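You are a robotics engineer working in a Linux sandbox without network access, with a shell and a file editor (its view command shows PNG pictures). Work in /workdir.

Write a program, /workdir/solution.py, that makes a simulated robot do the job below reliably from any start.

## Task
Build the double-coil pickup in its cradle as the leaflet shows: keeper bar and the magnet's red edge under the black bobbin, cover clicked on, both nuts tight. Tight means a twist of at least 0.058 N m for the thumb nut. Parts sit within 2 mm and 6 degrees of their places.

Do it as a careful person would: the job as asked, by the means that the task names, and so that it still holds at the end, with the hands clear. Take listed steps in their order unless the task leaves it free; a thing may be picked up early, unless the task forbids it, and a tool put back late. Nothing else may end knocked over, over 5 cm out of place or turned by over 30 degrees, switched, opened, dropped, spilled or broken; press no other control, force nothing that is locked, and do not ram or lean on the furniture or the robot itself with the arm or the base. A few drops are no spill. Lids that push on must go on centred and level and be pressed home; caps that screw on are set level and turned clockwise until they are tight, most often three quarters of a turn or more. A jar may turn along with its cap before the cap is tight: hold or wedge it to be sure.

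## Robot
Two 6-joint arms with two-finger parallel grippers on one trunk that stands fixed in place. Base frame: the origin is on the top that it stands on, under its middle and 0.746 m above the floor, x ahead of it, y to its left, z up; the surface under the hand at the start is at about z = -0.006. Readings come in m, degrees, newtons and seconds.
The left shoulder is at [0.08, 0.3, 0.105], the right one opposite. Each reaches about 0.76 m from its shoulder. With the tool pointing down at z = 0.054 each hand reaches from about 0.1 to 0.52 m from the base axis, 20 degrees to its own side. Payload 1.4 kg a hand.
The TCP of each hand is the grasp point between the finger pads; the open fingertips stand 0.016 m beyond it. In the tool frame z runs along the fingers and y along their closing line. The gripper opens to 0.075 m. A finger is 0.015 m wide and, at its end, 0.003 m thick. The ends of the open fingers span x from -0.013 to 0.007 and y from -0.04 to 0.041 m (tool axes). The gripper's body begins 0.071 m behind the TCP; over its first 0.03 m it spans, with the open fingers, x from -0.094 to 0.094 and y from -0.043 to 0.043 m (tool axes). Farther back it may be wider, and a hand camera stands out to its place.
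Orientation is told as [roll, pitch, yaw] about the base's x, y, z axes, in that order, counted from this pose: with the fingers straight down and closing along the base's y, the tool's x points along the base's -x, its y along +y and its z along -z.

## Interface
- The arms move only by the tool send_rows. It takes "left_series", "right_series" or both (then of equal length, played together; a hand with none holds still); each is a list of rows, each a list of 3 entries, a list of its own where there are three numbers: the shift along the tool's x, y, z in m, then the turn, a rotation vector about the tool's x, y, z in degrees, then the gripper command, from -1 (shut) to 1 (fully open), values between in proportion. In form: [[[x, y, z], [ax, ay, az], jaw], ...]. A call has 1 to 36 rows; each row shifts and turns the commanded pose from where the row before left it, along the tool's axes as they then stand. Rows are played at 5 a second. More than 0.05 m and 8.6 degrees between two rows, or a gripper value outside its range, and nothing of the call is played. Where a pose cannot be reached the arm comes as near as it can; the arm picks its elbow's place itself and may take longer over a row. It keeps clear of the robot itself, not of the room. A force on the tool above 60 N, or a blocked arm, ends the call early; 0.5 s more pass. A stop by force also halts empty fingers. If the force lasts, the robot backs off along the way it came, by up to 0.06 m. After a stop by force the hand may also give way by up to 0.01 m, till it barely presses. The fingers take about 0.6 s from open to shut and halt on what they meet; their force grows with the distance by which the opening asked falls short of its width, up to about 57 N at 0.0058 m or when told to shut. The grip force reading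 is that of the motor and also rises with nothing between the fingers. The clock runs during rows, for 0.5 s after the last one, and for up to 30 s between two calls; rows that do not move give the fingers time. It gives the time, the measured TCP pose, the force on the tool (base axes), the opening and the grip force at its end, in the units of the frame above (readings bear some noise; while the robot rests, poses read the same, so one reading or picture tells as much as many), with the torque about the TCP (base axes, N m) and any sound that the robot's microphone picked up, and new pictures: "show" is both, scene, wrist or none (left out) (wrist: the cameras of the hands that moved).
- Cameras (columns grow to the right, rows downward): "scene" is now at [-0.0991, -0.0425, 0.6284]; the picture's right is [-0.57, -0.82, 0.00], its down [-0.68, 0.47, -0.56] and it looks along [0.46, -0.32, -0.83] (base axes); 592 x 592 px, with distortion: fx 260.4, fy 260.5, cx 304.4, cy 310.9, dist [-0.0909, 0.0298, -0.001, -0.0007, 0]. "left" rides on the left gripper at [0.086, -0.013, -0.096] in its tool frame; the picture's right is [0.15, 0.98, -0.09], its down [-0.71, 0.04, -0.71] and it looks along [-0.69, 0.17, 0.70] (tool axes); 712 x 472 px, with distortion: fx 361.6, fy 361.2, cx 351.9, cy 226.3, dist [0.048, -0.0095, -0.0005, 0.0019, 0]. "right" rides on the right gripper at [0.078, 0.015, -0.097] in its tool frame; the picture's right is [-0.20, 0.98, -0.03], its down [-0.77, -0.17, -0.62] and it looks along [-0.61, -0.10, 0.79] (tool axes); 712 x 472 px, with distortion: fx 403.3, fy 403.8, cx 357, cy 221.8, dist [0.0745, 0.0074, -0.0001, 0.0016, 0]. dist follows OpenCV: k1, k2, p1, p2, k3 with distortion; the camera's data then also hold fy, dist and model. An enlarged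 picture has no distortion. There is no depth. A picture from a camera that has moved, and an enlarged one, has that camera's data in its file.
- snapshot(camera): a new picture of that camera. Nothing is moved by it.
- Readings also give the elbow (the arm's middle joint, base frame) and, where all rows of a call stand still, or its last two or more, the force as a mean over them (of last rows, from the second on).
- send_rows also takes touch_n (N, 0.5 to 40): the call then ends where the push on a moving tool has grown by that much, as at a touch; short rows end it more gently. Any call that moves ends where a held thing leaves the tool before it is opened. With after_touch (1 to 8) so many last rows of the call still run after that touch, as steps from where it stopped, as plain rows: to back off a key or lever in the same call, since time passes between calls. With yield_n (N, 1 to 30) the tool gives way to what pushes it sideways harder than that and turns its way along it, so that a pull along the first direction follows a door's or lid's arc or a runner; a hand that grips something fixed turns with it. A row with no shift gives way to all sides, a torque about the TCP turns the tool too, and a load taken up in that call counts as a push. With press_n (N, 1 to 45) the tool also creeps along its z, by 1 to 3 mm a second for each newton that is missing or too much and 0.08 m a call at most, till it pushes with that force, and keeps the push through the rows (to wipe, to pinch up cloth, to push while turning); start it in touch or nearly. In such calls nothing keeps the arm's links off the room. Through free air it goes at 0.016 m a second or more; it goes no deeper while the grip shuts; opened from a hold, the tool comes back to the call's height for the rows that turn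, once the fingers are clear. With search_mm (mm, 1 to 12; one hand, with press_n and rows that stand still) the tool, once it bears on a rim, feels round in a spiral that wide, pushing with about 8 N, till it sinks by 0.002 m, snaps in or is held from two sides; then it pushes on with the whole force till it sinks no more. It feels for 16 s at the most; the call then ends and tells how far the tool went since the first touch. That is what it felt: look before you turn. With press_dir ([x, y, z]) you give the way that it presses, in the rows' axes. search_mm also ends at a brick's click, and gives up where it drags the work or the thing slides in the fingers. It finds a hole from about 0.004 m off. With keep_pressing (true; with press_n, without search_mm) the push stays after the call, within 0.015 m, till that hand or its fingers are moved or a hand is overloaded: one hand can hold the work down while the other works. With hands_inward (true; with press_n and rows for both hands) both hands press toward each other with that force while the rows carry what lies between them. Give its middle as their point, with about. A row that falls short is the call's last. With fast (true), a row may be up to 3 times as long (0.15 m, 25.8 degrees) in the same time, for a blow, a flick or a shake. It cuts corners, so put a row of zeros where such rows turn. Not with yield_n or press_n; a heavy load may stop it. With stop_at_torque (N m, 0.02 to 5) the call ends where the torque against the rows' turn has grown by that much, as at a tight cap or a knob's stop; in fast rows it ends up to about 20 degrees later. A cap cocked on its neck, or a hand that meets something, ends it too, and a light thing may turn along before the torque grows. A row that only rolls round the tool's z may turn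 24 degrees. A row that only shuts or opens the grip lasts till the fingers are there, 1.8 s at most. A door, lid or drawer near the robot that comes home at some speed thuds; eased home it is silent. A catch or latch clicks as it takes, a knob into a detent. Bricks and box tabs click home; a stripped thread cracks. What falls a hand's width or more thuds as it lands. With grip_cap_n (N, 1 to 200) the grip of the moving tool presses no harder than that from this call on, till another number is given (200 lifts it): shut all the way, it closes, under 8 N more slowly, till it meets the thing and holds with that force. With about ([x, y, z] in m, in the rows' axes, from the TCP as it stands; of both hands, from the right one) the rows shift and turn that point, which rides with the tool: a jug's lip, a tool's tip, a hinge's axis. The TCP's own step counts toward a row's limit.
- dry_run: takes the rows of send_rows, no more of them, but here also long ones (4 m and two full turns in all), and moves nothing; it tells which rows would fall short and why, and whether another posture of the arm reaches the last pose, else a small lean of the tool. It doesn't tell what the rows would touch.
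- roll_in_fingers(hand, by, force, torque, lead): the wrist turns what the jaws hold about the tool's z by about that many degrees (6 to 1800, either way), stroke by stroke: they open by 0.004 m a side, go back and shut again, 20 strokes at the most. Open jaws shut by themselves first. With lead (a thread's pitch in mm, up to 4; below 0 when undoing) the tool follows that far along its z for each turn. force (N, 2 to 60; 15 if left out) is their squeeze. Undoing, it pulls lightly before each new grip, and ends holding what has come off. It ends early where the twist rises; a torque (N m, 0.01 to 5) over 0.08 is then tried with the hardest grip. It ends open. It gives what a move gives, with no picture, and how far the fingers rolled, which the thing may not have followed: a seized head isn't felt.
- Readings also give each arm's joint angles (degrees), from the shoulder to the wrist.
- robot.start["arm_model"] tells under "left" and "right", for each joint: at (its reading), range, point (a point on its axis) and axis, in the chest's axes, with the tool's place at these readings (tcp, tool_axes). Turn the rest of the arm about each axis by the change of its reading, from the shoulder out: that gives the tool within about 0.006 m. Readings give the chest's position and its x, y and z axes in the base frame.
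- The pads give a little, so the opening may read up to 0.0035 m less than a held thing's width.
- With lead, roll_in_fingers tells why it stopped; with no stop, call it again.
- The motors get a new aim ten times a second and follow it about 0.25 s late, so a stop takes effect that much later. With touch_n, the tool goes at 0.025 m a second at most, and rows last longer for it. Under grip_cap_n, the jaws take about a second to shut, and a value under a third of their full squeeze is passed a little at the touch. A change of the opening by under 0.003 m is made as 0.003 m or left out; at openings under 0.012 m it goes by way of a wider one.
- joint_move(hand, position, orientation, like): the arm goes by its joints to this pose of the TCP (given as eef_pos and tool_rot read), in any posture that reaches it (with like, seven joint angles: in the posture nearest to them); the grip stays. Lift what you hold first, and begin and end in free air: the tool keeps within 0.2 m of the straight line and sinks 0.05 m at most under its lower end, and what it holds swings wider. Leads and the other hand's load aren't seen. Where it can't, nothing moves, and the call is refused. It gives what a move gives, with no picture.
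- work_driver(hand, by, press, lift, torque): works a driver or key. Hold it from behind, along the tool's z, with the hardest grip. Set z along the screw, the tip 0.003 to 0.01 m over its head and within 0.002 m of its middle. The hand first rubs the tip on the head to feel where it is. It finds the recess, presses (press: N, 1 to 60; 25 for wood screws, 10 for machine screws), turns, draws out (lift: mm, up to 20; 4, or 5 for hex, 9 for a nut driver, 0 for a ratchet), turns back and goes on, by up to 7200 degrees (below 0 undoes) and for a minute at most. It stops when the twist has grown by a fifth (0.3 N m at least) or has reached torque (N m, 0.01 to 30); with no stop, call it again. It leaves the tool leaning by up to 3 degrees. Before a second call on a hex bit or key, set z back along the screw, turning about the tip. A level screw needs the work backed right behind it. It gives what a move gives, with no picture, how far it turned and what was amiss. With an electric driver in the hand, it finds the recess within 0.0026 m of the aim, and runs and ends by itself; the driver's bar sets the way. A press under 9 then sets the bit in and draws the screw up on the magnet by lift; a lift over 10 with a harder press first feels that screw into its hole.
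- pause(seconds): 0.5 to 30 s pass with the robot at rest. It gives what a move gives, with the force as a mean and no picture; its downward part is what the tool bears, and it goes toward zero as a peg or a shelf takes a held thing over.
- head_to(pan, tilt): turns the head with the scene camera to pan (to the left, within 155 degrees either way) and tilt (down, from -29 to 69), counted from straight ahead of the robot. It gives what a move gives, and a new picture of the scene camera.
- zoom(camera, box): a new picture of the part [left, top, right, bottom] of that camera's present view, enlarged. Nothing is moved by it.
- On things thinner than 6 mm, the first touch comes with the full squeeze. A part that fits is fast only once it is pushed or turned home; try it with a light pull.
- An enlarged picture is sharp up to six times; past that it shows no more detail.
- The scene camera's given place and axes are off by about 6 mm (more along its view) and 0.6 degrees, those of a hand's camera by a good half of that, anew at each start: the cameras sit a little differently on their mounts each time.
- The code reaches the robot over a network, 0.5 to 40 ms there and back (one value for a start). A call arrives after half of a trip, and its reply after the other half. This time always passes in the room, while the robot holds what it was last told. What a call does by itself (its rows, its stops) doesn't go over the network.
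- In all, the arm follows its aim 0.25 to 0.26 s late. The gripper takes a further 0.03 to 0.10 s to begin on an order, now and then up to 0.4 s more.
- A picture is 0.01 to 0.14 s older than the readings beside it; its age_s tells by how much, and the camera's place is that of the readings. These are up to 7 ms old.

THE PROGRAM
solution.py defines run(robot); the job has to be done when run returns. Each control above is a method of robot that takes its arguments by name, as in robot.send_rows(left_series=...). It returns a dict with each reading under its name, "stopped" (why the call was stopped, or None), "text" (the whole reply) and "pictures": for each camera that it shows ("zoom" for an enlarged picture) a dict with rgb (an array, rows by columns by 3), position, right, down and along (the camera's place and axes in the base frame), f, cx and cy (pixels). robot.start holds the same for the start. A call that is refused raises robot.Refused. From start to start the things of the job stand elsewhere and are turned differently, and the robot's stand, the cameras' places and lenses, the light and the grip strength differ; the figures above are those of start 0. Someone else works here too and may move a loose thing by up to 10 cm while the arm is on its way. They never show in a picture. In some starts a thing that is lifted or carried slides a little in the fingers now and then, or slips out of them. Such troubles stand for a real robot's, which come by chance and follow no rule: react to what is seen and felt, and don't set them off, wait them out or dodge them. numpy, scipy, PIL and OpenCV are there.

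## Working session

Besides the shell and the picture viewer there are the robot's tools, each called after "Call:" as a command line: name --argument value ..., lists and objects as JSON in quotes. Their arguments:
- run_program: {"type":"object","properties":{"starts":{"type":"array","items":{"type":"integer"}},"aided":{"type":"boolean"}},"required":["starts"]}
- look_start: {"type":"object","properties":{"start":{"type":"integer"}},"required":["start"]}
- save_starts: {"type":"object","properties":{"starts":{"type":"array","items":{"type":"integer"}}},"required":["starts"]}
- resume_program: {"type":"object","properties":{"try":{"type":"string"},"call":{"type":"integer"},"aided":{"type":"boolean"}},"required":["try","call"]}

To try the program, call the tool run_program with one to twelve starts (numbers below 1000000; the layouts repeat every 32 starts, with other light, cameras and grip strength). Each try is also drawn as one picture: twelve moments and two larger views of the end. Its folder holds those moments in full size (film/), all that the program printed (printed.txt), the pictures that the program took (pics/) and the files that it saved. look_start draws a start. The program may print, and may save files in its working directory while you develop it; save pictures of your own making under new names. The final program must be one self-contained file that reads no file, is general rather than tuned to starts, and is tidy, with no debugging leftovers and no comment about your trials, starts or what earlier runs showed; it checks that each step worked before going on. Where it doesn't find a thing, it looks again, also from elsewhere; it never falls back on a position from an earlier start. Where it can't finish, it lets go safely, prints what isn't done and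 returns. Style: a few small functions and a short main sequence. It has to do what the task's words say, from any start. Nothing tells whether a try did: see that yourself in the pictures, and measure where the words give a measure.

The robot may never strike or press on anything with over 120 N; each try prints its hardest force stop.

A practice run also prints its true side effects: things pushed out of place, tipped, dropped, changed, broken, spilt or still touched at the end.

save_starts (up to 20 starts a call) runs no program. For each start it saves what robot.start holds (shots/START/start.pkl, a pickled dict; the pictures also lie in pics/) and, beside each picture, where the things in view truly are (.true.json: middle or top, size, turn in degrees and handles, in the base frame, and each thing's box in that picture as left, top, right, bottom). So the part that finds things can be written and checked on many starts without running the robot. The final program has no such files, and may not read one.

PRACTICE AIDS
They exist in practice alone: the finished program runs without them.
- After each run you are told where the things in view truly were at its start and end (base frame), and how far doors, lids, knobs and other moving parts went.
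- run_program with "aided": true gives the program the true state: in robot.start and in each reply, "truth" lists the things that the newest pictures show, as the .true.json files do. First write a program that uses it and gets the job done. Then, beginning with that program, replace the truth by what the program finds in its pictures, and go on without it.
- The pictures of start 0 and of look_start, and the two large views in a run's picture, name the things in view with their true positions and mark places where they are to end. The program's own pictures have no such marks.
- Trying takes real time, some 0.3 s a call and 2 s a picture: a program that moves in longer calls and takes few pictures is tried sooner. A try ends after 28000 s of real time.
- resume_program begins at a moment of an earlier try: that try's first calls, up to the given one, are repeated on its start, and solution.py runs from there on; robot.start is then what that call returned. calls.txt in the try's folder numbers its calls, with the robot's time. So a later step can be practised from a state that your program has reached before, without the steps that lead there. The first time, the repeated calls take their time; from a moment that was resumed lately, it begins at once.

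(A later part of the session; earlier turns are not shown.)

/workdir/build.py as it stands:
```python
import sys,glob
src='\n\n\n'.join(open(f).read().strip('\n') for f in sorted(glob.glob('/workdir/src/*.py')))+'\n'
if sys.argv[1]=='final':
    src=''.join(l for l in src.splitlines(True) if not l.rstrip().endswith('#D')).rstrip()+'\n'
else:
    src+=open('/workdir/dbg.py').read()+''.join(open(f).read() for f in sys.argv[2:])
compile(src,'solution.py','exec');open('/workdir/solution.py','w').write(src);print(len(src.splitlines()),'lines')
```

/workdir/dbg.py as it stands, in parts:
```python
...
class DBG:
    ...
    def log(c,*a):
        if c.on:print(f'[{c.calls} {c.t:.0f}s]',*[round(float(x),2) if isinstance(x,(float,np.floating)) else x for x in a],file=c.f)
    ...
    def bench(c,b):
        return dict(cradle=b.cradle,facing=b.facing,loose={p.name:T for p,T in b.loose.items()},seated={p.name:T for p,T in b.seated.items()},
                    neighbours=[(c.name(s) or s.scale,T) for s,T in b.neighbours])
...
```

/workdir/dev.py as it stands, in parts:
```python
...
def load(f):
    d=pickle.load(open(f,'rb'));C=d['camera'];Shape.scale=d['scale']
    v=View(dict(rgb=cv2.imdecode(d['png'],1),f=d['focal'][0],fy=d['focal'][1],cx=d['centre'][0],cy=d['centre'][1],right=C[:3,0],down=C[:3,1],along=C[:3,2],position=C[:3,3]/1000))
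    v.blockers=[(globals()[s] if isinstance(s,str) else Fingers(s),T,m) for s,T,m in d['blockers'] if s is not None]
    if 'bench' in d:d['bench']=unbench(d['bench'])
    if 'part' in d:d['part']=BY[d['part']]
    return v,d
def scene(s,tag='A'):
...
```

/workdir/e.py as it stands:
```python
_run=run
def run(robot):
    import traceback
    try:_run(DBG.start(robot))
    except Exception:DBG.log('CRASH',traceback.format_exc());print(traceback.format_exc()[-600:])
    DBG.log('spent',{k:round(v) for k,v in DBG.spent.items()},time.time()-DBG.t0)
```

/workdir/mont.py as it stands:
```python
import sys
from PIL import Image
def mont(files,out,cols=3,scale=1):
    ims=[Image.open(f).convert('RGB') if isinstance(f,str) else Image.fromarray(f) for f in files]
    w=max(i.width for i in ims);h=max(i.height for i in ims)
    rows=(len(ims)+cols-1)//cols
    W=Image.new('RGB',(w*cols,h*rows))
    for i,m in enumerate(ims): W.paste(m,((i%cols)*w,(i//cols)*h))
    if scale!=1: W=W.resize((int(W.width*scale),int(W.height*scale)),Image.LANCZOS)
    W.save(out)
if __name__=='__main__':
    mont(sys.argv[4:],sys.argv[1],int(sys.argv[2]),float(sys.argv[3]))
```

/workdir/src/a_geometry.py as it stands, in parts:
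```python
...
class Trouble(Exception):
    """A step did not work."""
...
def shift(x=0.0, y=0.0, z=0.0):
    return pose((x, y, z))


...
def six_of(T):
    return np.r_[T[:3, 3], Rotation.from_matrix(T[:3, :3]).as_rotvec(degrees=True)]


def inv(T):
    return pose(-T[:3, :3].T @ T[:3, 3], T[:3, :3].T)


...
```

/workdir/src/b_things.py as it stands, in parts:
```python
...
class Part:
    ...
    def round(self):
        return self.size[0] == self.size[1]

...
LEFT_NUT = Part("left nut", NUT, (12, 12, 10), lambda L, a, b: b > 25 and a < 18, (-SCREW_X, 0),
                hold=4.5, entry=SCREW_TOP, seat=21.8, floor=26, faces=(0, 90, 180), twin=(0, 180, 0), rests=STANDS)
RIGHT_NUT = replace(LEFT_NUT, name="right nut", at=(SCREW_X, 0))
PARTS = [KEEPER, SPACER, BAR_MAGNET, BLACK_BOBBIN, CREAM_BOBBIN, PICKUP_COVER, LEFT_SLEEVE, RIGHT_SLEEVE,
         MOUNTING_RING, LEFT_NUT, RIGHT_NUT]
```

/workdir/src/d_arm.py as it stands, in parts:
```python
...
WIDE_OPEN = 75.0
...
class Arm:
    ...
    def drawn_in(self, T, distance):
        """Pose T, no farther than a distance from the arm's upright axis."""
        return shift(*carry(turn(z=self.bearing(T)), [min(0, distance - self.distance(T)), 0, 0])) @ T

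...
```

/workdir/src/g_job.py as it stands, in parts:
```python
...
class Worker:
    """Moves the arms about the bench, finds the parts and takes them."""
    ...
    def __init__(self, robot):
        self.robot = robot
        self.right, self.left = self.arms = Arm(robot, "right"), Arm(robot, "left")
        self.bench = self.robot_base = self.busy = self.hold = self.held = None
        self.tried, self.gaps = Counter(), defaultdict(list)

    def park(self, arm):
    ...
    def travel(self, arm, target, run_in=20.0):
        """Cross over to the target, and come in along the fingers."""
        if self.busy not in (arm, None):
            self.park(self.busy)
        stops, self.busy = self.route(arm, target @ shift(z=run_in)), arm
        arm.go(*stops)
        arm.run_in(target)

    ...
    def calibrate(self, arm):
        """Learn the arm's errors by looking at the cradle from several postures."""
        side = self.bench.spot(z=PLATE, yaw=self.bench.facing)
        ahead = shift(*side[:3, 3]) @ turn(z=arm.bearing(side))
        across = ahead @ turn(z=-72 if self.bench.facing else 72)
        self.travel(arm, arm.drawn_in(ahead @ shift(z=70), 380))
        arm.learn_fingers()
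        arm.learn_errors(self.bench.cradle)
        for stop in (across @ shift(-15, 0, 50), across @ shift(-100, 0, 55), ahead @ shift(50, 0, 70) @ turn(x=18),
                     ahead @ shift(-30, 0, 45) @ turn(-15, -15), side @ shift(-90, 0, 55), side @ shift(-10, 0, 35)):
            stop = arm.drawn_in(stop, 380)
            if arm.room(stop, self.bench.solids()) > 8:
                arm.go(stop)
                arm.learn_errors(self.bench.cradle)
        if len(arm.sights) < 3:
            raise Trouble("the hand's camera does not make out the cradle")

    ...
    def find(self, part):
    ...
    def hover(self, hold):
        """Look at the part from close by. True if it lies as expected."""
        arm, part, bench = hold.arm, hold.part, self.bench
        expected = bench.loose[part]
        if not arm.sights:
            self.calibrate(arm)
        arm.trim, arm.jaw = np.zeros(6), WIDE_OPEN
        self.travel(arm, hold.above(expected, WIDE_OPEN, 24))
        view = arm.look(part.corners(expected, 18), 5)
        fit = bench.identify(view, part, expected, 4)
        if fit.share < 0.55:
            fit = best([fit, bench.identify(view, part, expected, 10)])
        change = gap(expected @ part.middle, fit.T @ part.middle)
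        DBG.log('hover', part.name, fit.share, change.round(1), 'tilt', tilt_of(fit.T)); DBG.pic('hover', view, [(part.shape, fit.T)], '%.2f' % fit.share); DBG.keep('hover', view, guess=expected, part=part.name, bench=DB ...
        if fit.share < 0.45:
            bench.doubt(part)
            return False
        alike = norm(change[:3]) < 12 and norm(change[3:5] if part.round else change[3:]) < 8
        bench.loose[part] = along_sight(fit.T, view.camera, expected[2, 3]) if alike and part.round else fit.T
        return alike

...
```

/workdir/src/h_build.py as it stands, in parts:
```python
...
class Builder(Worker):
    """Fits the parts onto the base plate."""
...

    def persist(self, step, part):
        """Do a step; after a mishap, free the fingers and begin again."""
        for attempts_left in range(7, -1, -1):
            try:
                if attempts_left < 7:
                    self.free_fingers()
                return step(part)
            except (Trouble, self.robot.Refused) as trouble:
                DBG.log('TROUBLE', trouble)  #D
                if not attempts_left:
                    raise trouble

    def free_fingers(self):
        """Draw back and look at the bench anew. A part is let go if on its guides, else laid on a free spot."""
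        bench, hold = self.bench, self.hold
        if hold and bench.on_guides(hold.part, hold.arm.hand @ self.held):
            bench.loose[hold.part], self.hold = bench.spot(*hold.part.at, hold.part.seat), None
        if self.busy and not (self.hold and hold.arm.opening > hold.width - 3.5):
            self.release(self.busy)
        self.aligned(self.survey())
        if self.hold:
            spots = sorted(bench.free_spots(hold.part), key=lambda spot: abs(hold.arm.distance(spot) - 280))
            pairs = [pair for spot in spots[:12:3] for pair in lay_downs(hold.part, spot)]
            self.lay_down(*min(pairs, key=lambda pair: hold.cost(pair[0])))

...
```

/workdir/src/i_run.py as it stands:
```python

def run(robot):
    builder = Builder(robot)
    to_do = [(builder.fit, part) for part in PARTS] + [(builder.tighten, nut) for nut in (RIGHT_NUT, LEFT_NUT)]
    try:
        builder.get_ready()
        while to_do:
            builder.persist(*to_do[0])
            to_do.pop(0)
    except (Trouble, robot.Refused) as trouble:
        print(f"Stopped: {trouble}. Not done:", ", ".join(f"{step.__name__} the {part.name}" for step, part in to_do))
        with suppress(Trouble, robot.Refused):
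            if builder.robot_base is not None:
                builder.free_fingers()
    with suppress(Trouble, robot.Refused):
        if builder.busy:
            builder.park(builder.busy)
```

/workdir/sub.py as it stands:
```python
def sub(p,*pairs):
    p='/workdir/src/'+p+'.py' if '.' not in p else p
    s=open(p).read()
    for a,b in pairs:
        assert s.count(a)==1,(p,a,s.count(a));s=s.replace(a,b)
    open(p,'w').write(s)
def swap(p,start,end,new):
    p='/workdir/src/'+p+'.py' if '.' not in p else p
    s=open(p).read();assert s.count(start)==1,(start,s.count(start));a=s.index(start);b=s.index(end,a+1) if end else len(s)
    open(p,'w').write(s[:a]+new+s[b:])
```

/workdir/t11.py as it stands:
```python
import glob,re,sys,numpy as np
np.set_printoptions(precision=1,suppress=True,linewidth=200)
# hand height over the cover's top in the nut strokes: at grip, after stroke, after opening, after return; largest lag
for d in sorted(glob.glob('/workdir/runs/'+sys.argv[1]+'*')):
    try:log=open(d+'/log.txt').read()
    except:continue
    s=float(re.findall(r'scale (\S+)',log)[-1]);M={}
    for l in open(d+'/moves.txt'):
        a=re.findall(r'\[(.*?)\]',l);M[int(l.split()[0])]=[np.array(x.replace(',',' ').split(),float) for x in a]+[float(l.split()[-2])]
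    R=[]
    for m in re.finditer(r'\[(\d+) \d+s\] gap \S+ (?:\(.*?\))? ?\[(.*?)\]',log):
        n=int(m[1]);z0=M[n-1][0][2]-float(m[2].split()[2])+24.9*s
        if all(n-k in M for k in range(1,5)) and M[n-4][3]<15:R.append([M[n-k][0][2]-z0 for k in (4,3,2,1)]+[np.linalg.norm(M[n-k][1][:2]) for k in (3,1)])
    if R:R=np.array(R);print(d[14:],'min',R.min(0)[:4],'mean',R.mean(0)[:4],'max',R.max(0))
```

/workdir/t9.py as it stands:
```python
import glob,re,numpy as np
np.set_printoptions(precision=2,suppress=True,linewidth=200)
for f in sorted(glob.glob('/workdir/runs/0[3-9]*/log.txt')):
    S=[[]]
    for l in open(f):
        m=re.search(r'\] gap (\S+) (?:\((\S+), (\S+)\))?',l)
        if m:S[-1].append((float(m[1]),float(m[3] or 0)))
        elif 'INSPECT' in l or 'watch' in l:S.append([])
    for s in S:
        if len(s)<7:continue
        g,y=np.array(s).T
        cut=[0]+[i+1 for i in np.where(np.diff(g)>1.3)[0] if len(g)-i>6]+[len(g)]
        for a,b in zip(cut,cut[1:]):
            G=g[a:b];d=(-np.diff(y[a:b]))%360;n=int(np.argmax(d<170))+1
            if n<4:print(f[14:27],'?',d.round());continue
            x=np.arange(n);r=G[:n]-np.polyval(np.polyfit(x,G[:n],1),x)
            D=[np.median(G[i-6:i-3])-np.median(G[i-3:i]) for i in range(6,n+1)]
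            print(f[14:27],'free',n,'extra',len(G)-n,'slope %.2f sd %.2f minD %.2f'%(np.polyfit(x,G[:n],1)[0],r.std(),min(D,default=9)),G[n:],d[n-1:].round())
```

Call:
run_program --starts '[128,132,133,134,135,138]' --aided true

```text
start 128: the program ran to its end; ended at 1176 s after 678 calls; force stops 0; side effects: none; picture: runs/040_start128/film.png
truly, at the start (base frame, m): maple spacer middle [0.26, -0.263, 0.017], turned 84.0 degrees; steel keeper bar middle [0.207, -0.253, 0.017], turned 77.0 degrees; bar magnet middle [0.316, -0.271, 0.017], turned 85.0 degrees; black bobbin middle [0.173, -0.141, 0.011], turned 41.0 degrees; cream bobbin middle [0.295, -0.125, 0.014], turned 50.0 degrees; mounting ring middle [0.193, -0.524, 0.018], turned 61.0 degrees; pickup cover middle [0.314, -0.516, 0.017], turned 110.0 degrees; brass control plate middle [0.404, 0.372, 0.015], turned -98.0 degrees; double-coil pickup leaflet middle [0.505, -0.366, 0.122], turned -99.0 degrees; green tone pot middle [0.301, 0.332, 0.028], turned -98.0 degrees; blue volume pot middle [0.307, 0.38, 0.028], turned -98.0 degrees; alloy jig middle [0.332, 0.194, 0.016], turned -98.0 degrees; control plate work board middle [0.332, 0.194, 0.007], turned -98.0 degrees; toggle switch middle [0.317, 0.428, 0.032], turned -98.0 degrees; pickup base plate middle [0.25, -0.39, 0.033], turned -98.0 degrees; humbucker work board middle [0.25, -0.39, 0.01], turned -98.0 degrees
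truly, at the end (base frame, m): black bobbin middle [0.259, -0.391, 0.036], turned -99.0 degrees; cream bobbin middle [0.241, -0.388, 0.036], turned -99.0 degrees; mounting ring middle [0.251, -0.389, 0.038], turned 82.0 degrees; pickup cover middle [0.25, -0.39, 0.036], turned 81.0 degrees; thumb nut middle [0.256, -0.347, 0.045], turned -129.0 degrees; thumb nut middle [0.244, -0.432, 0.045], turned -141.0 degrees; blue volume pot middle [0.307, 0.38, 0.028], turned -98.0 degrees; toggle switch middle [0.317, 0.428, 0.032], turned -98.0 degrees; green tone pot middle [0.301, 0.332, 0.028], turned -98.0 degrees; brass control plate middle [0.404, 0.372, 0.015], turned -98.0 degrees; alloy jig middle [0.332, 0.194, 0.016], turned -98.0 degrees; control plate work board middle [0.332, 0.194, 0.007], turned -98.0 degrees; folded red t-shirt middle [0.05, -0.831, 0.024], turned -97.0 degrees; folded red t-shirt middle [0.068, -0.828, 0.003], turned -99.0 degrees; large ring nut middle [0.272, 0.07, 0.017], turned -98.0 degrees; small black ring nut middle [0.265, 0.022, 0.017], turned -98.0 degrees

start 132: the program ran to its end; ended at 1387 s after 789 calls; force stops 0; side effects: none; picture: runs/040_start132/film.png
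truly, at the start (base frame, m): maple spacer middle [0.315, -0.024, 0.016], turned 119.0 degrees; steel keeper bar middle [0.257, -0.024, 0.016], turned -80.0 degrees; bar magnet middle [0.367, -0.025, 0.016], turned -106.0 degrees; black bobbin middle [0.414, 0.108, 0.013], turned 42.0 degrees; cream bobbin middle [0.31, 0.122, 0.013], turned -173.0 degrees; mounting ring middle [0.271, -0.296, 0.017], turned -87.0 degrees; pickup cover middle [0.404, -0.118, 0.015], turned 70.0 degrees; thumb nut middle [0.329, -0.399, 0.019], turned -114.0 degrees; thumb nut middle [0.374, -0.401, 0.019], turned 15.0 degrees; black dome knob middle [0.367, 0.27, 0.022], turned -92.0 degrees; cream dome knob middle [0.365, 0.216, 0.022], turned -92.0 degrees; large ring nut middle [0.285, 0.302, 0.016], turned -92.0 degrees; small black ring nut middle [0.284, 0.252, 0.016], turned -92.0 degrees; small silver ring nut middle [0.282, 0.201, 0.016], turned -92.0 degrees; alloy jig middle [0.333, 0.436, 0.015], turned -92.0 degrees; control plate work board middle [0.333, 0.436, 0.006], turned -92.0 degrees
truly, at the end (base frame, m): black bobbin middle [0.323, -0.153, 0.035], turned 88.0 degrees; cream bobbin middle [0.304, -0.153, 0.035], turned -92.0 degrees; mounting ring middle [0.314, -0.153, 0.037], turned 88.0 degrees; pickup cover middle [0.314, -0.153, 0.034], turned 88.0 degrees; thumb nut middle [0.315, -0.11, 0.044], turned -24.0 degrees; thumb nut middle [0.312, -0.196, 0.044], turned 78.0 degrees; alloy jig middle [0.333, 0.436, 0.015], turned -92.0 degrees; large ring nut middle [0.285, 0.302, 0.016], turned -92.0 degrees; control plate work board middle [0.333, 0.436, 0.006], turned -92.0 degrees; small black ring nut middle [0.284, 0.252, 0.016], turned -92.0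 degrees; black dome knob middle [0.367, 0.27, 0.022], turned -92.0 degrees; green tone pot middle [0.286, 0.574, 0.028], turned -92.0 degrees; small silver ring nut middle [0.282, 0.201, 0.016], turned -92.0 degrees; cream dome knob middle [0.365, 0.216, 0.022], turned -92.0 degrees; brass control plate middle [0.388, 0.627, 0.014], turned -92.0 degrees; control plate leaflet middle [0.587, 0.428, 0.116], turned -92.0 degrees

start 133: the program ran to its end; ended at 1259 s after 721 calls; force stops 0; side effects: none; picture: runs/040_start133/film.png
truly, at the start (base frame, m): maple spacer middle [0.179, -0.173, 0.016], turned -100.0 degrees; steel keeper bar middle [0.238, -0.184, 0.016], turned -104.0 degrees; bar magnet middle [0.289, -0.185, 0.016], turned -89.0 degrees; black bobbin middle [0.155, -0.088, 0.013], turned 124.0 degrees; cream bobbin middle [0.209, -0.035, 0.013], turned -32.0 degrees; mounting ring middle [0.173, -0.455, 0.017], turned -82.0 degrees; height sleeve middle [0.14, -0.549, 0.022], turned -95.0 degrees; height sleeve middle [0.184, -0.553, 0.022], turned -95.0 degrees; pickup cover middle [0.3, -0.273, 0.016], turned -4.0 degrees; control plate leaflet middle [0.532, 0.253, 0.12], turned -95.0 degrees; alloy jig middle [0.279, 0.275, 0.018], turned -95.0 degrees; control plate work board middle [0.279, 0.275, 0.008], turned -95.0 degrees; folded red t-shirt middle [0.051, -0.763, 0.023], turned -94.0 degrees; folded red t-shirt middle [0.069, -0.76, 0.002], turned -96.0 degrees; brass control plate middle [0.349, 0.476, 0.016], turned -95.0 degrees; black dome knob middle [0.305, 0.096, 0.025], turned -95.0 degrees
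truly, at the end (base frame, m): black bobbin middle [0.236, -0.313, 0.035], turned 85.0 degrees; cream bobbin middle [0.218, -0.311, 0.035], turned 85.0 degrees; mounting ring middle [0.228, -0.313, 0.037], turned 85.0 degrees; pickup cover middle [0.228, -0.312, 0.035], turned 85.0 degrees; thumb nut middle [0.231, -0.269, 0.044], turned 137.0 degrees; thumb nut middle [0.224, -0.355, 0.044], turned -116.0 degrees; green tone pot middle [0.237, 0.425, 0.031], turned -95.0 degrees; blue volume pot middle [0.241, 0.479, 0.031], turned -95.0 degrees; alloy jig middle [0.279, 0.275, 0.018], turned -95.0 degrees; control plate work board middle [0.279, 0.275, 0.008], turned -95.0 degrees; brass control plate middle [0.349, 0.476, 0.016], turned -95.0 degrees; toggle switch middle [0.249, 0.533, 0.035], turned -95.0 degrees; folded red t-shirt middle [0.051, -0.763, 0.023], turned -94.0 degrees; folded red t-shirt middle [0.069, -0.76, 0.002], turned -96.0 degrees; large ring nut middle [0.22, 0.134, 0.018], turned -95.0 degrees; control plate leaflet middle [0.532, 0.253, 0.12], turned -95.0 degrees

start 134: the program ran to its end; ended at 1420 s after 802 calls; force stops 0; side effects: none; picture: runs/040_start134/film.png
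truly, at the start (base frame, m): maple spacer middle [0.275, 0.025, 0.019], turned 96.0 degrees; steel keeper bar middle [0.225, 0.022, 0.019], turned 110.0 degrees; bar magnet middle [0.335, 0.028, 0.019], turned 120.0 degrees; black bobbin middle [0.332, 0.128, 0.016], turned -161.0 degrees; cream bobbin middle [0.152, 0.146, 0.012], turned -153.0 degrees; mounting ring middle [0.264, -0.263, 0.02], turned 92.0 degrees; height sleeve middle [0.253, -0.369, 0.025], turned -84.0 degrees; height sleeve middle [0.299, -0.364, 0.025], turned -84.0 degrees; pickup cover middle [0.152, -0.1, 0.011], turned 22.0 degrees; thumb nut middle [0.346, -0.359, 0.022], turned -161.0 degrees; thumb nut middle [0.392, -0.354, 0.022], turned -78.0 degrees; black dome knob middle [0.295, 0.306, 0.026], turned -84.0 degrees; cream dome knob middle [0.301, 0.248, 0.026], turned -84.0 degrees; small black ring nut middle [0.209, 0.274, 0.02], turned -84.0 degrees; large ring nut middle [0.204, 0.328, 0.02], turned -84.0 degrees; small silver ring nut middle [0.215, 0.22, 0.02], turned -84.0 degrees
truly, at the end (base frame, m): black bobbin middle [0.305, -0.108, 0.039], turned -84.0 degrees; cream bobbin middle [0.286, -0.11, 0.039], turned -84.0 degrees; mounting ring middle [0.296, -0.109, 0.04], turned -84.0 degrees; pickup cover middle [0.296, -0.109, 0.038], turned 96.0 degrees; thumb nut middle [0.291, -0.064, 0.048], turned 129.0 degrees; thumb nut middle [0.3, -0.154, 0.048], turned -158.0 degrees; large ring nut middle [0.204, 0.328, 0.02], turned -84.0 degrees; alloy jig middle [0.235, 0.478, 0.019], turned -84.0 degrees; black dome knob middle [0.295, 0.306, 0.026], turned -84.0 degrees; control plate work board middle [0.235, 0.478, 0.009], turned -84.0 degrees; small black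 ring nut middle [0.209, 0.274, 0.02], turned -84.0 degrees; cream dome knob middle [0.301, 0.248, 0.026], turned -84.0 degrees; small silver ring nut middle [0.215, 0.22, 0.02], turned -84.0 degrees; control plate leaflet middle [0.488, 0.504, 0.136], turned -84.0 degrees; folded red t-shirt middle [0.208, -0.585, 0.024], turned -83.0 degrees; folded red t-shirt middle [0.225, -0.578, 0.004], turned -85.0 degrees

start 135: the program ran to its end; ended at 1252 s after 732 calls; force stops 0; side effects: none; picture: runs/040_start135/film.png
truly, at the start (base frame, m): maple spacer middle [0.299, -0.224, 0.016], turned 104.0 degrees; steel keeper bar middle [0.251, -0.232, 0.016], turned -82.0 degrees; bar magnet middle [0.36, -0.226, 0.016], turned 101.0 degrees; black bobbin middle [0.2, -0.096, 0.012], turned -158.0 degrees; cream bobbin middle [0.375, -0.086, 0.013], turned -107.0 degrees; mounting ring middle [0.28, -0.496, 0.017], turned 104.0 degrees; pickup cover middle [0.173, -0.495, 0.002], turned 59.0 degrees; thumb nut middle [0.391, -0.582, 0.019], turned -152.0 degrees; pickup base plate middle [0.314, -0.353, 0.031], turned -87.0 degrees; control plate leaflet middle [0.537, 0.25, 0.128], turned -87.0 degrees; humbucker work board middle [0.314, -0.353, 0.009], turned -87.0 degrees; alloy jig middle [0.284, 0.237, 0.018], turned -87.0 degrees; double-coil pickup leaflet middle [0.554, -0.354, 0.128], turned -92.0 degrees; control plate work board middle [0.284, 0.237, 0.008], turned -87.0 degrees; brass control plate middle [0.324, 0.444, 0.017], turned -87.0 degrees; green tone pot middle [0.221, 0.379, 0.031], turned -87.0 degrees
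truly, at the end (base frame, m): black bobbin middle [0.324, -0.352, 0.034], turned -87.0 degrees; cream bobbin middle [0.305, -0.352, 0.034], turned -88.0 degrees; mounting ring middle [0.315, -0.353, 0.036], turned -88.0 degrees; pickup cover middle [0.314, -0.352, 0.034], turned -88.0 degrees; thumb nut middle [0.313, -0.311, 0.043], turned -53.0 degrees; thumb nut middle [0.316, -0.394, 0.043], turned 93.0 degrees; green tone pot middle [0.221, 0.379, 0.031], turned -87.0 degrees; blue volume pot middle [0.218, 0.432, 0.031], turned -87.0 degrees; toggle switch middle [0.219, 0.486, 0.036], turned -87.0 degrees; brass control plate middle [0.324, 0.444, 0.017], turned -87.0 degrees; alloy jig middle [0.284, 0.237, 0.018], turned -87.0 degrees; control plate work board middle [0.284, 0.237, 0.008], turned -87.0 degrees; control plate leaflet middle [0.537, 0.25, 0.128], turned -87.0 degrees; large ring nut middle [0.245, 0.09, 0.019], turned -87.0 degrees; black dome knob middle [0.334, 0.064, 0.025], turned -87.0 degrees; small black ring nut middle [0.248, 0.036, 0.019], turned -87.0 degrees

start 138: the program ran to its end; ended at 1265 s after 711 calls; force stops 0; side effects: none; picture: runs/040_start138/film.png
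truly, at the start (base frame, m): maple spacer middle [0.255, -0.2, 0.019], turned 85.0 degrees; steel keeper bar middle [0.202, -0.191, 0.019], turned 90.0 degrees; bar magnet middle [0.312, -0.211, 0.019], turned 80.0 degrees; black bobbin middle [0.332, -0.087, 0.016], turned -5.0 degrees; cream bobbin middle [0.156, -0.061, 0.009], turned -49.0 degrees; mounting ring middle [0.169, -0.462, 0.02], turned 74.0 degrees; pickup cover middle [0.293, -0.412, 0.018], turned 115.0 degrees; alloy jig middle [0.339, 0.251, 0.019], turned -100.0 degrees; control plate work board middle [0.339, 0.251, 0.01], turned -100.0 degrees; double-coil pickup leaflet middle [0.52, -0.398, 0.14], turned -100.0 degrees; green tone pot middle [0.312, 0.392, 0.031], turned -100.0 degrees; brass control plate middle [0.418, 0.429, 0.017], turned -100.0 degrees; blue volume pot middle [0.321, 0.44, 0.031], turned -100.0 degrees; pickup base plate middle [0.237, -0.331, 0.035], turned -100.0 degrees; humbucker work board middle [0.237, -0.331, 0.012], turned -100.0 degrees; control plate leaflet middle [0.589, 0.207, 0.14], turned -100.0 degrees
truly, at the end (base frame, m): black bobbin middle [0.246, -0.331, 0.038], turned 79.0 degrees; cream bobbin middle [0.228, -0.328, 0.038], turned 79.0 degrees; mounting ring middle [0.237, -0.33, 0.039], turned -100.0 degrees; pickup cover middle [0.237, -0.33, 0.037], turned -100.0 degrees; thumb nut middle [0.245, -0.288, 0.046], turned -139.0 degrees; thumb nut middle [0.229, -0.372, 0.046], turned 175.0 degrees; green tone pot middle [0.312, 0.392, 0.031], turned -100.0 degrees; blue volume pot middle [0.321, 0.44, 0.031], turned -100.0 degrees; alloy jig middle [0.339, 0.251, 0.019], turned -100.0 degrees; control plate work board middle [0.339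, 0.251, 0.01], turned -100.0 degrees; brass control plate middle [0.418, 0.429, 0.017], turned -100.0 degrees; folded red t-shirt middle [0.022, -0.764, 0.026], turned -99.0 degrees; folded red t-shirt middle [0.04, -0.762, 0.005], turned -101.0 degrees; large ring nut middle [0.274, 0.127, 0.019], turned -100.0 degrees; small black ring nut middle [0.265, 0.078, 0.019], turned -100.0 degrees; black dome knob middle [0.348, 0.085, 0.025], turned -100.0 degrees
```

```bash
cd /workdir; ./Q 128 132 133 134 135 138 | grep -v "^[0-9]* held thing"; python3 t9.py | grep ^040; python3 t11.py 040
```

```text
== 128
2 2 1 2 2 2 2 2 2 2 3  inspect: .8 .96 .93 .82 .84 .75 .73 .81 .7 .68 .83 .73 .61 .8 
hover: .67 .67 .96 .83 .8 .8 .9 .85 .82 .88 .87 
== 132
143 SLID 0.78 0.9 [-2.33 0.14 1.43 -0.02 -0.58 0.21]
175 pressed 7.98 False
2 2 5 2 2 2 2 2 2 2 2  inspect: .89 .96 .9 .95 .89 .81 .75 .71 .85 .69 .72 .76 .77 .72 .71 
hover: .65 .87 .97 .85 .89 .79 .85 .74 .87 .86 .74 .83 .82 
== 133
208 SLID 0.5 0.74 [0.02 0.01 -2.6 0.01 -2.66 0.02]
288 SLID 0.76 0.92 [-0.4 -0.07 1.69 0.02 -0.01 0]
2 2 2 2 1 2 3 2 2 2 2  inspect: .91 .93 .95 .86 .82 .79 .75 .82 .69 .69 .76 .69 .58 .78 
hover: .77 .76 .92 .86 .83 .77 .86 .9 .83 .81 .81 
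== 134
136 SLID 0.65 0.8 [-2.03 -0.02 1.08 -0.02 -1.22 0.29]
255 laid [-0.8 0.5 6.3 0.1 0.3 -0.2] 2.27
2 2 6 2 2 2 2 2 2 2 2  inspect: .83 .95 .78 .87 .77 .8 .73 .84 .72 .78 .8 .7 .7 .83 
hover: .72 .71 .89 .83 .91 .78 .67 .79 .66 .84 .8 .86 .77 .82 
== 135
305 SLID 0.56 0.87 [-0.83 -0.1 2.11 0.02 0.06 -0]
350 SLID 0.52 0.93 [-1.51 -0.12 1.79 0.05 0.27 -0]
375 TROUBLE held thing left the tool
2 2 1 2 2 2 3 2 2 2 2  inspect: .91 .95 .92 .92 .87 .88 .82 .86 .71 .74 .79 .74 .75 .78 
hover: .91 .8 .88 .85 .86 .81 .93 .93 .84 .84 .85 .89 
== 138
321 SLID 0.71 0.86 [-1.19 -0.06 1.38 0.03 0.41 0]
2 2 5 2 2 2 2 3 2 2 2  inspect: .91 .94 .91 .89 .91 .86 .82 .85 .74 .82 .85 .73 .68 .8 
hover: .82 .83 .92 .94 .87 .92 .84 .95 .87 .88 .87 .85 
040_start128/ free 9 extra 6 slope -0.24 sd 0.11 minD 0.52 [0.04 0.13 0.09 0.05 0.09 0.04] [113.   4.   3.   1.   0.   1.]
040_start128/ free 9 extra 6 slope -0.29 sd 0.02 minD 0.83 [-0.15  0.01 -0.17 -0.16 -0.16 -0.  ] [140.   8.   3.   3.   0.   1.]
040_start132/ free 10 extra 7 slope -0.31 sd 0.07 minD 0.85 [ 0.18  0.11  0.03 -0.1  -0.08 -0.03 -0.08] [105.   4.   3.   2.  23.   2.   0.]
040_start132/ free 10 extra 6 slope -0.28 sd 0.05 minD 0.78 [-0.42 -0.35 -0.34 -0.46 -0.47 -0.35] [114.   5.  12.  17.   2.   0.]
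040_start133/ free 14 extra 5 slope -0.29 sd 0.09 minD 0.59 [-0.1  -0.06 -0.12 -0.12 -0.12] [6. 1. 3. 1. 1.]
040_start133/ free 14 extra 5 slope -0.28 sd 0.03 minD 0.80 [-0.11 -0.13 -0.06  0.06  0.14] [ 12.   1. 358.  20.   4.]
040_start134/ free 13 extra 5 slope -0.30 sd 0.18 minD 0.47 [ 0.08  0.03 -0.01  0.03  0.03] [36.  1.  1.  1.  1.]
040_start134/ free 13 extra 5 slope -0.30 sd 0.03 minD 0.84 [-0.38 -0.35 -0.38 -0.36 -0.44] [43.  1.  2.  1.  0.]
040_start135/ free 10 extra 6 slope -0.28 sd 0.15 minD 0.48 [-0.18  0.08 -0.1   0.11 -0.13  0.15] [105.   5.   1.   2.   1.   1.]
040_start135/ free 10 extra 5 slope -0.27 sd 0.01 minD 0.77 [-0.14 -0.15 -0.16 -0.14 -0.14] [126.   5.   2.   1.   2.]
040_start138/ free 10 extra 6 slope -0.33 sd 0.19 minD 0.60 [-1.08 -1.19 -1.18 -1.17 -1.12 -1.05] [51.  9.  1.  1.  2.  1.]
040_start138/ free 10 extra 5 slope -0.27 sd 0.04 minD 0.75 [-0.16 -0.24 -0.26 -0.26 -0.29] [69.  4.  3.  1.  2.]
040_start128 min [ 0.6  0.2 -0.   3.3] mean [1.3 0.8 0.6 4.2] max [ 2.1  1.6  1.3  4.8 13.4  3.7]
040_start132 min [ 0.8 -0.2  0.   2.8] mean [1.7 1.7 1.2 4.1] max [ 2.6  2.5  2.6  5.3 12.1  3.6]
040_start133 min [ 0.4 -0.   0.1  2.7] mean [1.3 0.9 0.8 3.6] max [ 2.3  1.9  1.8  4.6 13.5  3.3]
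040_start134 min [ 0.6  0.6 -0.4  1.2] mean [1.5 1.1 0.9 3. ] max [ 2.2  2.   1.9  4.5 11.1  2.2]
040_start135 min [ 0.4 -0.7 -0.9  2.3] mean [ 1.3  0.3 -0.   3.1] max [2.  0.9 0.8 4.  3.1 1.4]
040_start138 min [ 0.2  0.  -0.2  2.5] mean [1.2 0.8 0.6 3.7] max [2.  1.5 1.5 5.3 3.8 2.9]
```

```bash
cd /workdir; ls runs/040_start134/pics | head -24 | tr '\n' ' '; ls shots/5/pics; ./P <<'E'
import json,glob,cv2,numpy as np
from mont import mont
ims=[]
for s in range(32):
    t=json.load(open(glob.glob(f'shots/{s}/pics/*scene.true.json')[0]))
    t=t if isinstance(t,list) else t.get('things',t)
    L=[x for x in t if x['name'].startswith('double-coil')]
    if not L:continue
    if not ims:print(L[0])
    b=[int(v) for v in L[0]['box']];im=cv2.imread(glob.glob(f'shots/{s}/pics/*scene.png')[0])[...,::-1]
    c=cv2.resize(im[max(0,b[1]):b[3],max(0,b[0]):b[2]],(380,300),interpolation=cv2.INTER_CUBIC);cv2.putText(c,str(s),(3,20),0,.7,(255,255,0),2);ims.append(c)
print(len(ims));mont(ims[:16],'tmp/a.png',4)
E
```

```text
000_left.json 000_left.png 000_right.json 000_right.png 000_scene.json 000_scene.png 004_scene.json 004_scene.png 005_scene.json 005_scene.png 006_zoom.json 006_zoom.png 007_zoom.json 007_zoom.png 008_zoom.json 008_zoom.png 009_zoom.json 009_zoom.png 010_zoom.json 010_zoom.png 011_zoom.json 011_zoom.png 012_zoom.json 012_zoom.png 000_left.json
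000_left.png
000_left.true.json
000_right.json
000_right.png
000_right.true.json
000_scene.json
000_scene.png
000_scene.true.json
{'name': 'double-coil pickup leaflet', 'centre': [0.505, -0.366, 0.122], 'size': [0.403, 0.185, 0.255], 'yaw': -99.0, 'tilt': 0, 'foot_top_z': [-0.006, 0.249], 'box': [199, 180, 335, 289]}
16
```

View /workdir/tmp/a.png

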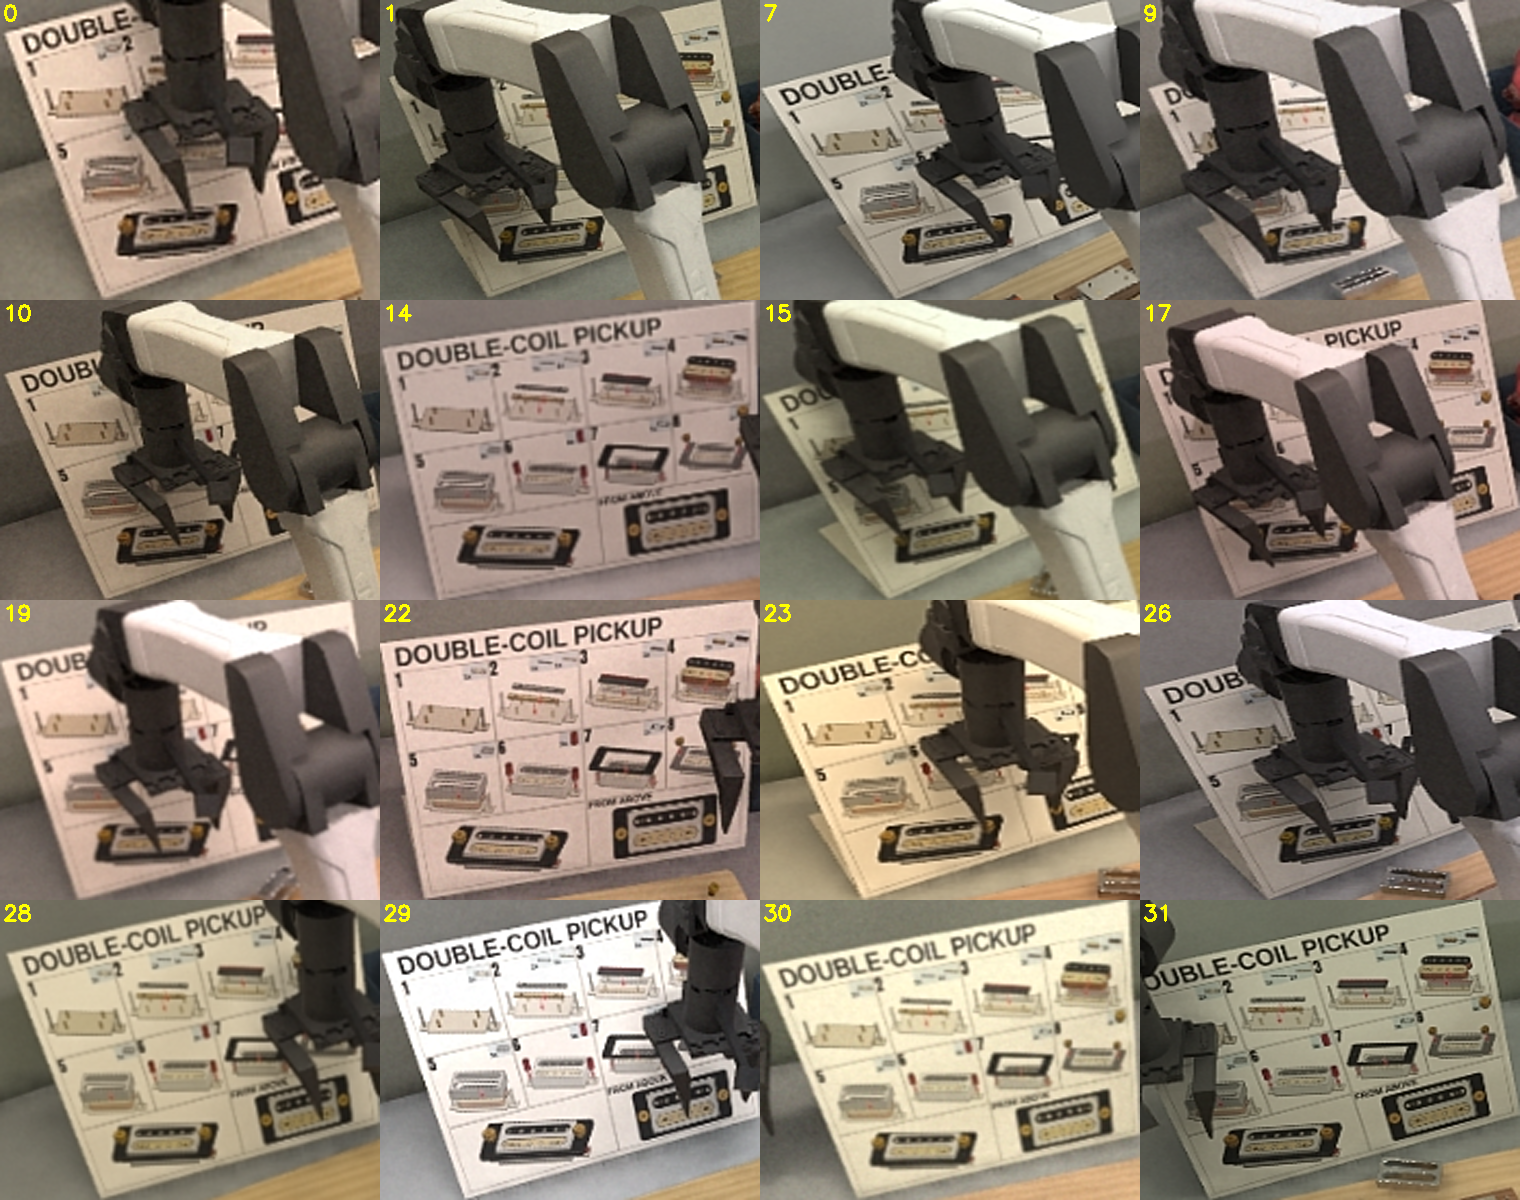

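```bash
cd /workdir; ./P <<'E'
from sub import *
sub('h_build',("def persist(self, step, part):","def persist(self, step, *parts):"),("                return step(part)\n","                return step(*parts)\n"),
("            except (Trouble, self.robot.Refused) as trouble:\n                DBG.log('TROUBLE', trouble)  #D\n                if not attempts_left:\n                    raise trouble\n",
 "            except self.mishaps:\n                DBG.log('TROUBLE', repr(__import__('sys').exception()))  #D\n                if not attempts_left:\n                    raise\n"),
("""        bench, hold = self.bench, self.hold
""","""        bench, hold = self.bench, self.hold
        if self.robot_base is None:
            return
"""))
sub('g_job',("        self.robot = robot\n","        self.robot, self.mishaps = robot, (Trouble, robot.Refused, ValueError)\n"),
("""        self.travel(arm, arm.drawn_in(ahead @ shift(z=70), 380))
""","""        arm.sights, arm.jaw = [], WIDE_OPEN
        self.travel(arm, arm.drawn_in(ahead @ shift(z=70), 380))
"""),
("        if not arm.sights:\n","        if len(arm.sights) < 3:\n"))
open('src/i_run.py','w').write('''def run(robot):
    builder = Builder(robot)
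    to_do = [(builder.fit, part) for part in PARTS] + [(builder.tighten, nut) for nut in (RIGHT_NUT, LEFT_NUT)]
    try:
        builder.persist(builder.get_ready)
        while to_do:
            builder.persist(*to_do[0])
            to_do.pop(0)
    except builder.mishaps as trouble:
        print(f"Stopped: {trouble}. Not done:", ", ".join(f"{step.__name__} the {part.name}" for step, part in to_do))
        with suppress(*builder.mishaps):
            builder.free_fingers()
    with suppress(*builder.mishaps):
        if builder.busy:
            builder.park(builder.busy)
''')
open('e_fault.py','w').write('''
DBG.limit=3600
def _once(cls,name,keys):
    f=getattr(cls,name);keys=set(keys)
    def g(self,*a):
        k=a[0].name if a else None
        r=f(self,*a)
        if k in keys:keys.discard(k);raise Trouble('INJECTED %s %s'%(name,k))
        return r
    g.__name__=name;setattr(cls,name,g)
_once(Builder,'feel_scale',[None])
_once(Builder,'inspect',['maple spacer','magnet','cream bobbin','cover','left sleeve','mounting ring','left nut'])
_lr=Worker.look_round
def _look(self):
    for k,v in enumerate(_lr(self)):
        if k or not self.skip:yield v
Worker.look_round=_look;Worker.skip=False
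_fit=Builder.fit;_lost={'black bobbin','right sleeve','right nut'}
def fit(self,part):
    if part.name in _lost:
        _lost.discard(part.name);T=self.bench.loose.pop(part,None);DBG.log('FORGOT',part.name,None if T is None else six_of(inv(self.bench.cradle)@T).round())
        self.skip=True
        try:self.find(part)
        finally:self.skip=False
    return _fit(self,part)
Builder.fit=fit
''')
E
python3 build.py dev e_fault.py e.py
```

```text
1738 lines
```

Call:
run_program --starts '[143,150]' --aided true

```text
start 143: the program ran to its end; ended at 3603 s after 834 calls; force stops 0; side effects: hb plate on the floor; hb spacer on the floor; hb keeper on the floor; hb magnet on the floor; picture: runs/041_start143/film.png
truly, at the start (base frame, m): maple spacer middle [0.193, -0.201, 0.016], turned -97.0 degrees; steel keeper bar middle [0.247, -0.216, 0.016], turned 73.0 degrees; bar magnet middle [0.3, -0.219, 0.016], turned 91.0 degrees; black bobbin middle [0.333, -0.112, 0.013], turned 85.0 degrees; cream bobbin middle [0.16, -0.065, 0.009], turned -179.0 degrees; mounting ring middle [0.162, -0.468, 0.017], turned -86.0 degrees; pickup cover middle [0.293, -0.392, 0.016], turned 120.0 degrees; alloy jig middle [0.325, 0.246, 0.017], turned -100.0 degrees; control plate work board middle [0.325, 0.246, 0.008], turned -100.0 degrees; double-coil pickup leaflet middle [0.483, -0.431, 0.127], turned -91.0 degrees; green tone pot middle [0.297, 0.387, 0.029], turned -100.0 degrees; brass control plate middle [0.403, 0.425, 0.016], turned -100.0 degrees; blue volume pot middle [0.305, 0.436, 0.029], turned -100.0 degrees; control plate leaflet middle [0.575, 0.204, 0.127], turned -100.0 degrees; pickup base plate middle [0.227,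 -0.336, 0.032], turned -100.0 degrees; humbucker work board middle [0.227, -0.336, 0.009], turned -100.0 degrees
truly, at the end (base frame, m): black bobbin middle [0.257, -0.12, 0.013], turned 86.0 degrees; cream bobbin middle [0.16, -0.065, 0.009], turned -179.0 degrees; mounting ring middle [0.162, -0.468, 0.017], turned -86.0 degrees; pickup cover middle [0.293, -0.392, 0.016], turned 120.0 degrees; green tone pot middle [0.297, 0.387, 0.029], turned -100.0 degrees; blue volume pot middle [0.305, 0.436, 0.029], turned -100.0 degrees; toggle switch middle [0.316, 0.484, 0.033], turned -100.0 degrees; brass control plate middle [0.403, 0.425, 0.016], turned -100.0 degrees; alloy jig middle [0.325, 0.246, 0.017], turned -100.0 degrees; control plate work board middle [0.325, 0.246, 0.008], turned -100.0 degrees; large ring nut middle [0.26, 0.122, 0.017], turned -100.0 degrees; folded red t-shirt middle [0.016, -0.771, 0.024], turned -98.0 degrees; folded red t-shirt middle [0.033, -0.769, 0.003], turned -101.0 degrees; black dome knob middle [0.335, 0.08, 0.023], turned -100.0 degrees; control plate leaflet middle [0.575, 0.204, 0.127], turned -100.0 degrees; humbucker work board middle [0.228, -0.336, 0.009], turned -100.0 degrees
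^^
  File "solution.py", line 709, in follow
    self.play([*aims, *(self.wobbling(aims[-1]) if wobble else aims[-1:])], stride, **options)
    ~~~~~~~~~^^^^^^^^^^^^^^^^^^^^^^^^^^^^^^^^^^^^^^^^^^^^^^^^^^^^^^^^^^^^^^^^^^^^^^^^^^^^^^^^^
  File "solution.py", line 678, in play
    self.note(self.robot.send_rows(**{self.side + "_series": rows[first:first + 36]}, **options))
              ~~~~~~~~~~~~~~~~~~~~^^^^^^^^^^^^^^^^^^^^^^^^^^^^^^^^^^^^^^^^^^^^^^^^^^^^^^^^^^^^^^
  File "solution.py", line 1665, in call
    if c.t>c.limit:raise TimeoutError
                   ^^^^^^^^^^^^^^^^^^
TimeoutError

start 150: the program ran to its end; ended at 2197 s after 678 calls; force stops 0; side effects: hb plate on the floor; hb spacer on the floor; hb keeper on the floor; hb magnet on the floor; picture: runs/041_start150/film.png
truly, at the start (base frame, m): maple spacer middle [0.209, 0.053, 0.014], turned 74.0 degrees; steel keeper bar middle [0.258, 0.062, 0.014], turned 105.0 degrees; bar magnet middle [0.319, 0.076, 0.014], turned -67.0 degrees; black bobbin middle [0.292, 0.191, 0.011], turned 93.0 degrees; cream bobbin middle [0.185, 0.199, 0.012], turned -38.0 degrees; mounting ring middle [0.276, -0.198, 0.015], turned 112.0 degrees; pickup cover middle [0.13, -0.058, 0.0], turned -137.0 degrees; thumb nut middle [0.348, -0.276, 0.017], turned -44.0 degrees; thumb nut middle [0.389, -0.269, 0.017], turned -118.0 degrees; cream dome knob middle [0.272, 0.295, 0.024], turned -80.0 degrees; black dome knob middle [0.262, 0.354, 0.024], turned -80.0 degrees; double-coil pickup leaflet middle [0.524, -0.122, 0.116], turned -80.0 degrees; small silver ring nut middle [0.186, 0.261, 0.018], turned -80.0 degrees; small black ring nut middle [0.177, 0.315, 0.018], turned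 -80.0 degrees; control plate leaflet middle [0.439, 0.568, 0.116], turned -80.0 degrees; pickup base plate middle [0.289, -0.056, 0.029], turned -80.0 degrees
truly, at the end (base frame, m): bar magnet middle [-0.304, -0.563, -0.738], turned 153.0 degrees; black bobbin middle [0.292, 0.191, 0.011], turned 93.0 degrees; cream bobbin middle [0.185, 0.199, 0.012], turned -38.0 degrees; mounting ring middle [0.276, -0.198, 0.015], turned 112.0 degrees; pickup cover middle [0.13, -0.058, 0.0], turned -137.0 degrees; black dome knob middle [0.262, 0.354, 0.024], turned -80.0 degrees; cream dome knob middle [0.272, 0.295, 0.024], turned -80.0 degrees; large ring nut middle [0.167, 0.37, 0.018], turned -80.0 degrees; small black ring nut middle [0.177, 0.315, 0.018], turned -80.0 degrees; small silver ring nut middle [0.186, 0.261, 0.018], turned -80.0 degrees; alloy jig middle [0.189, 0.525, 0.017], turned -80.0 degrees; control plate work board middle [0.189, 0.525, 0.007], turned -80.0 degrees; control plate leaflet middle [0.439, 0.568, 0.116], turned -80.0 degrees; folded red t-shirt middle [0.233, -0.537, 0.022], turned -79.0 degrees; folded red t-shirt middle [0.249, -0.529, 0.001], turned -82.0 degrees
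Stopped: the hand's camera does not make out the cradle. Not done: fit the magnet, fit the black bobbin, fit the cream bobbin, fit the cover, fit the left sleeve, fit the right sleeve, fit the mounting ring, fit the left nut, fit the right nut, tighten the right nut, tighten the left nut
```

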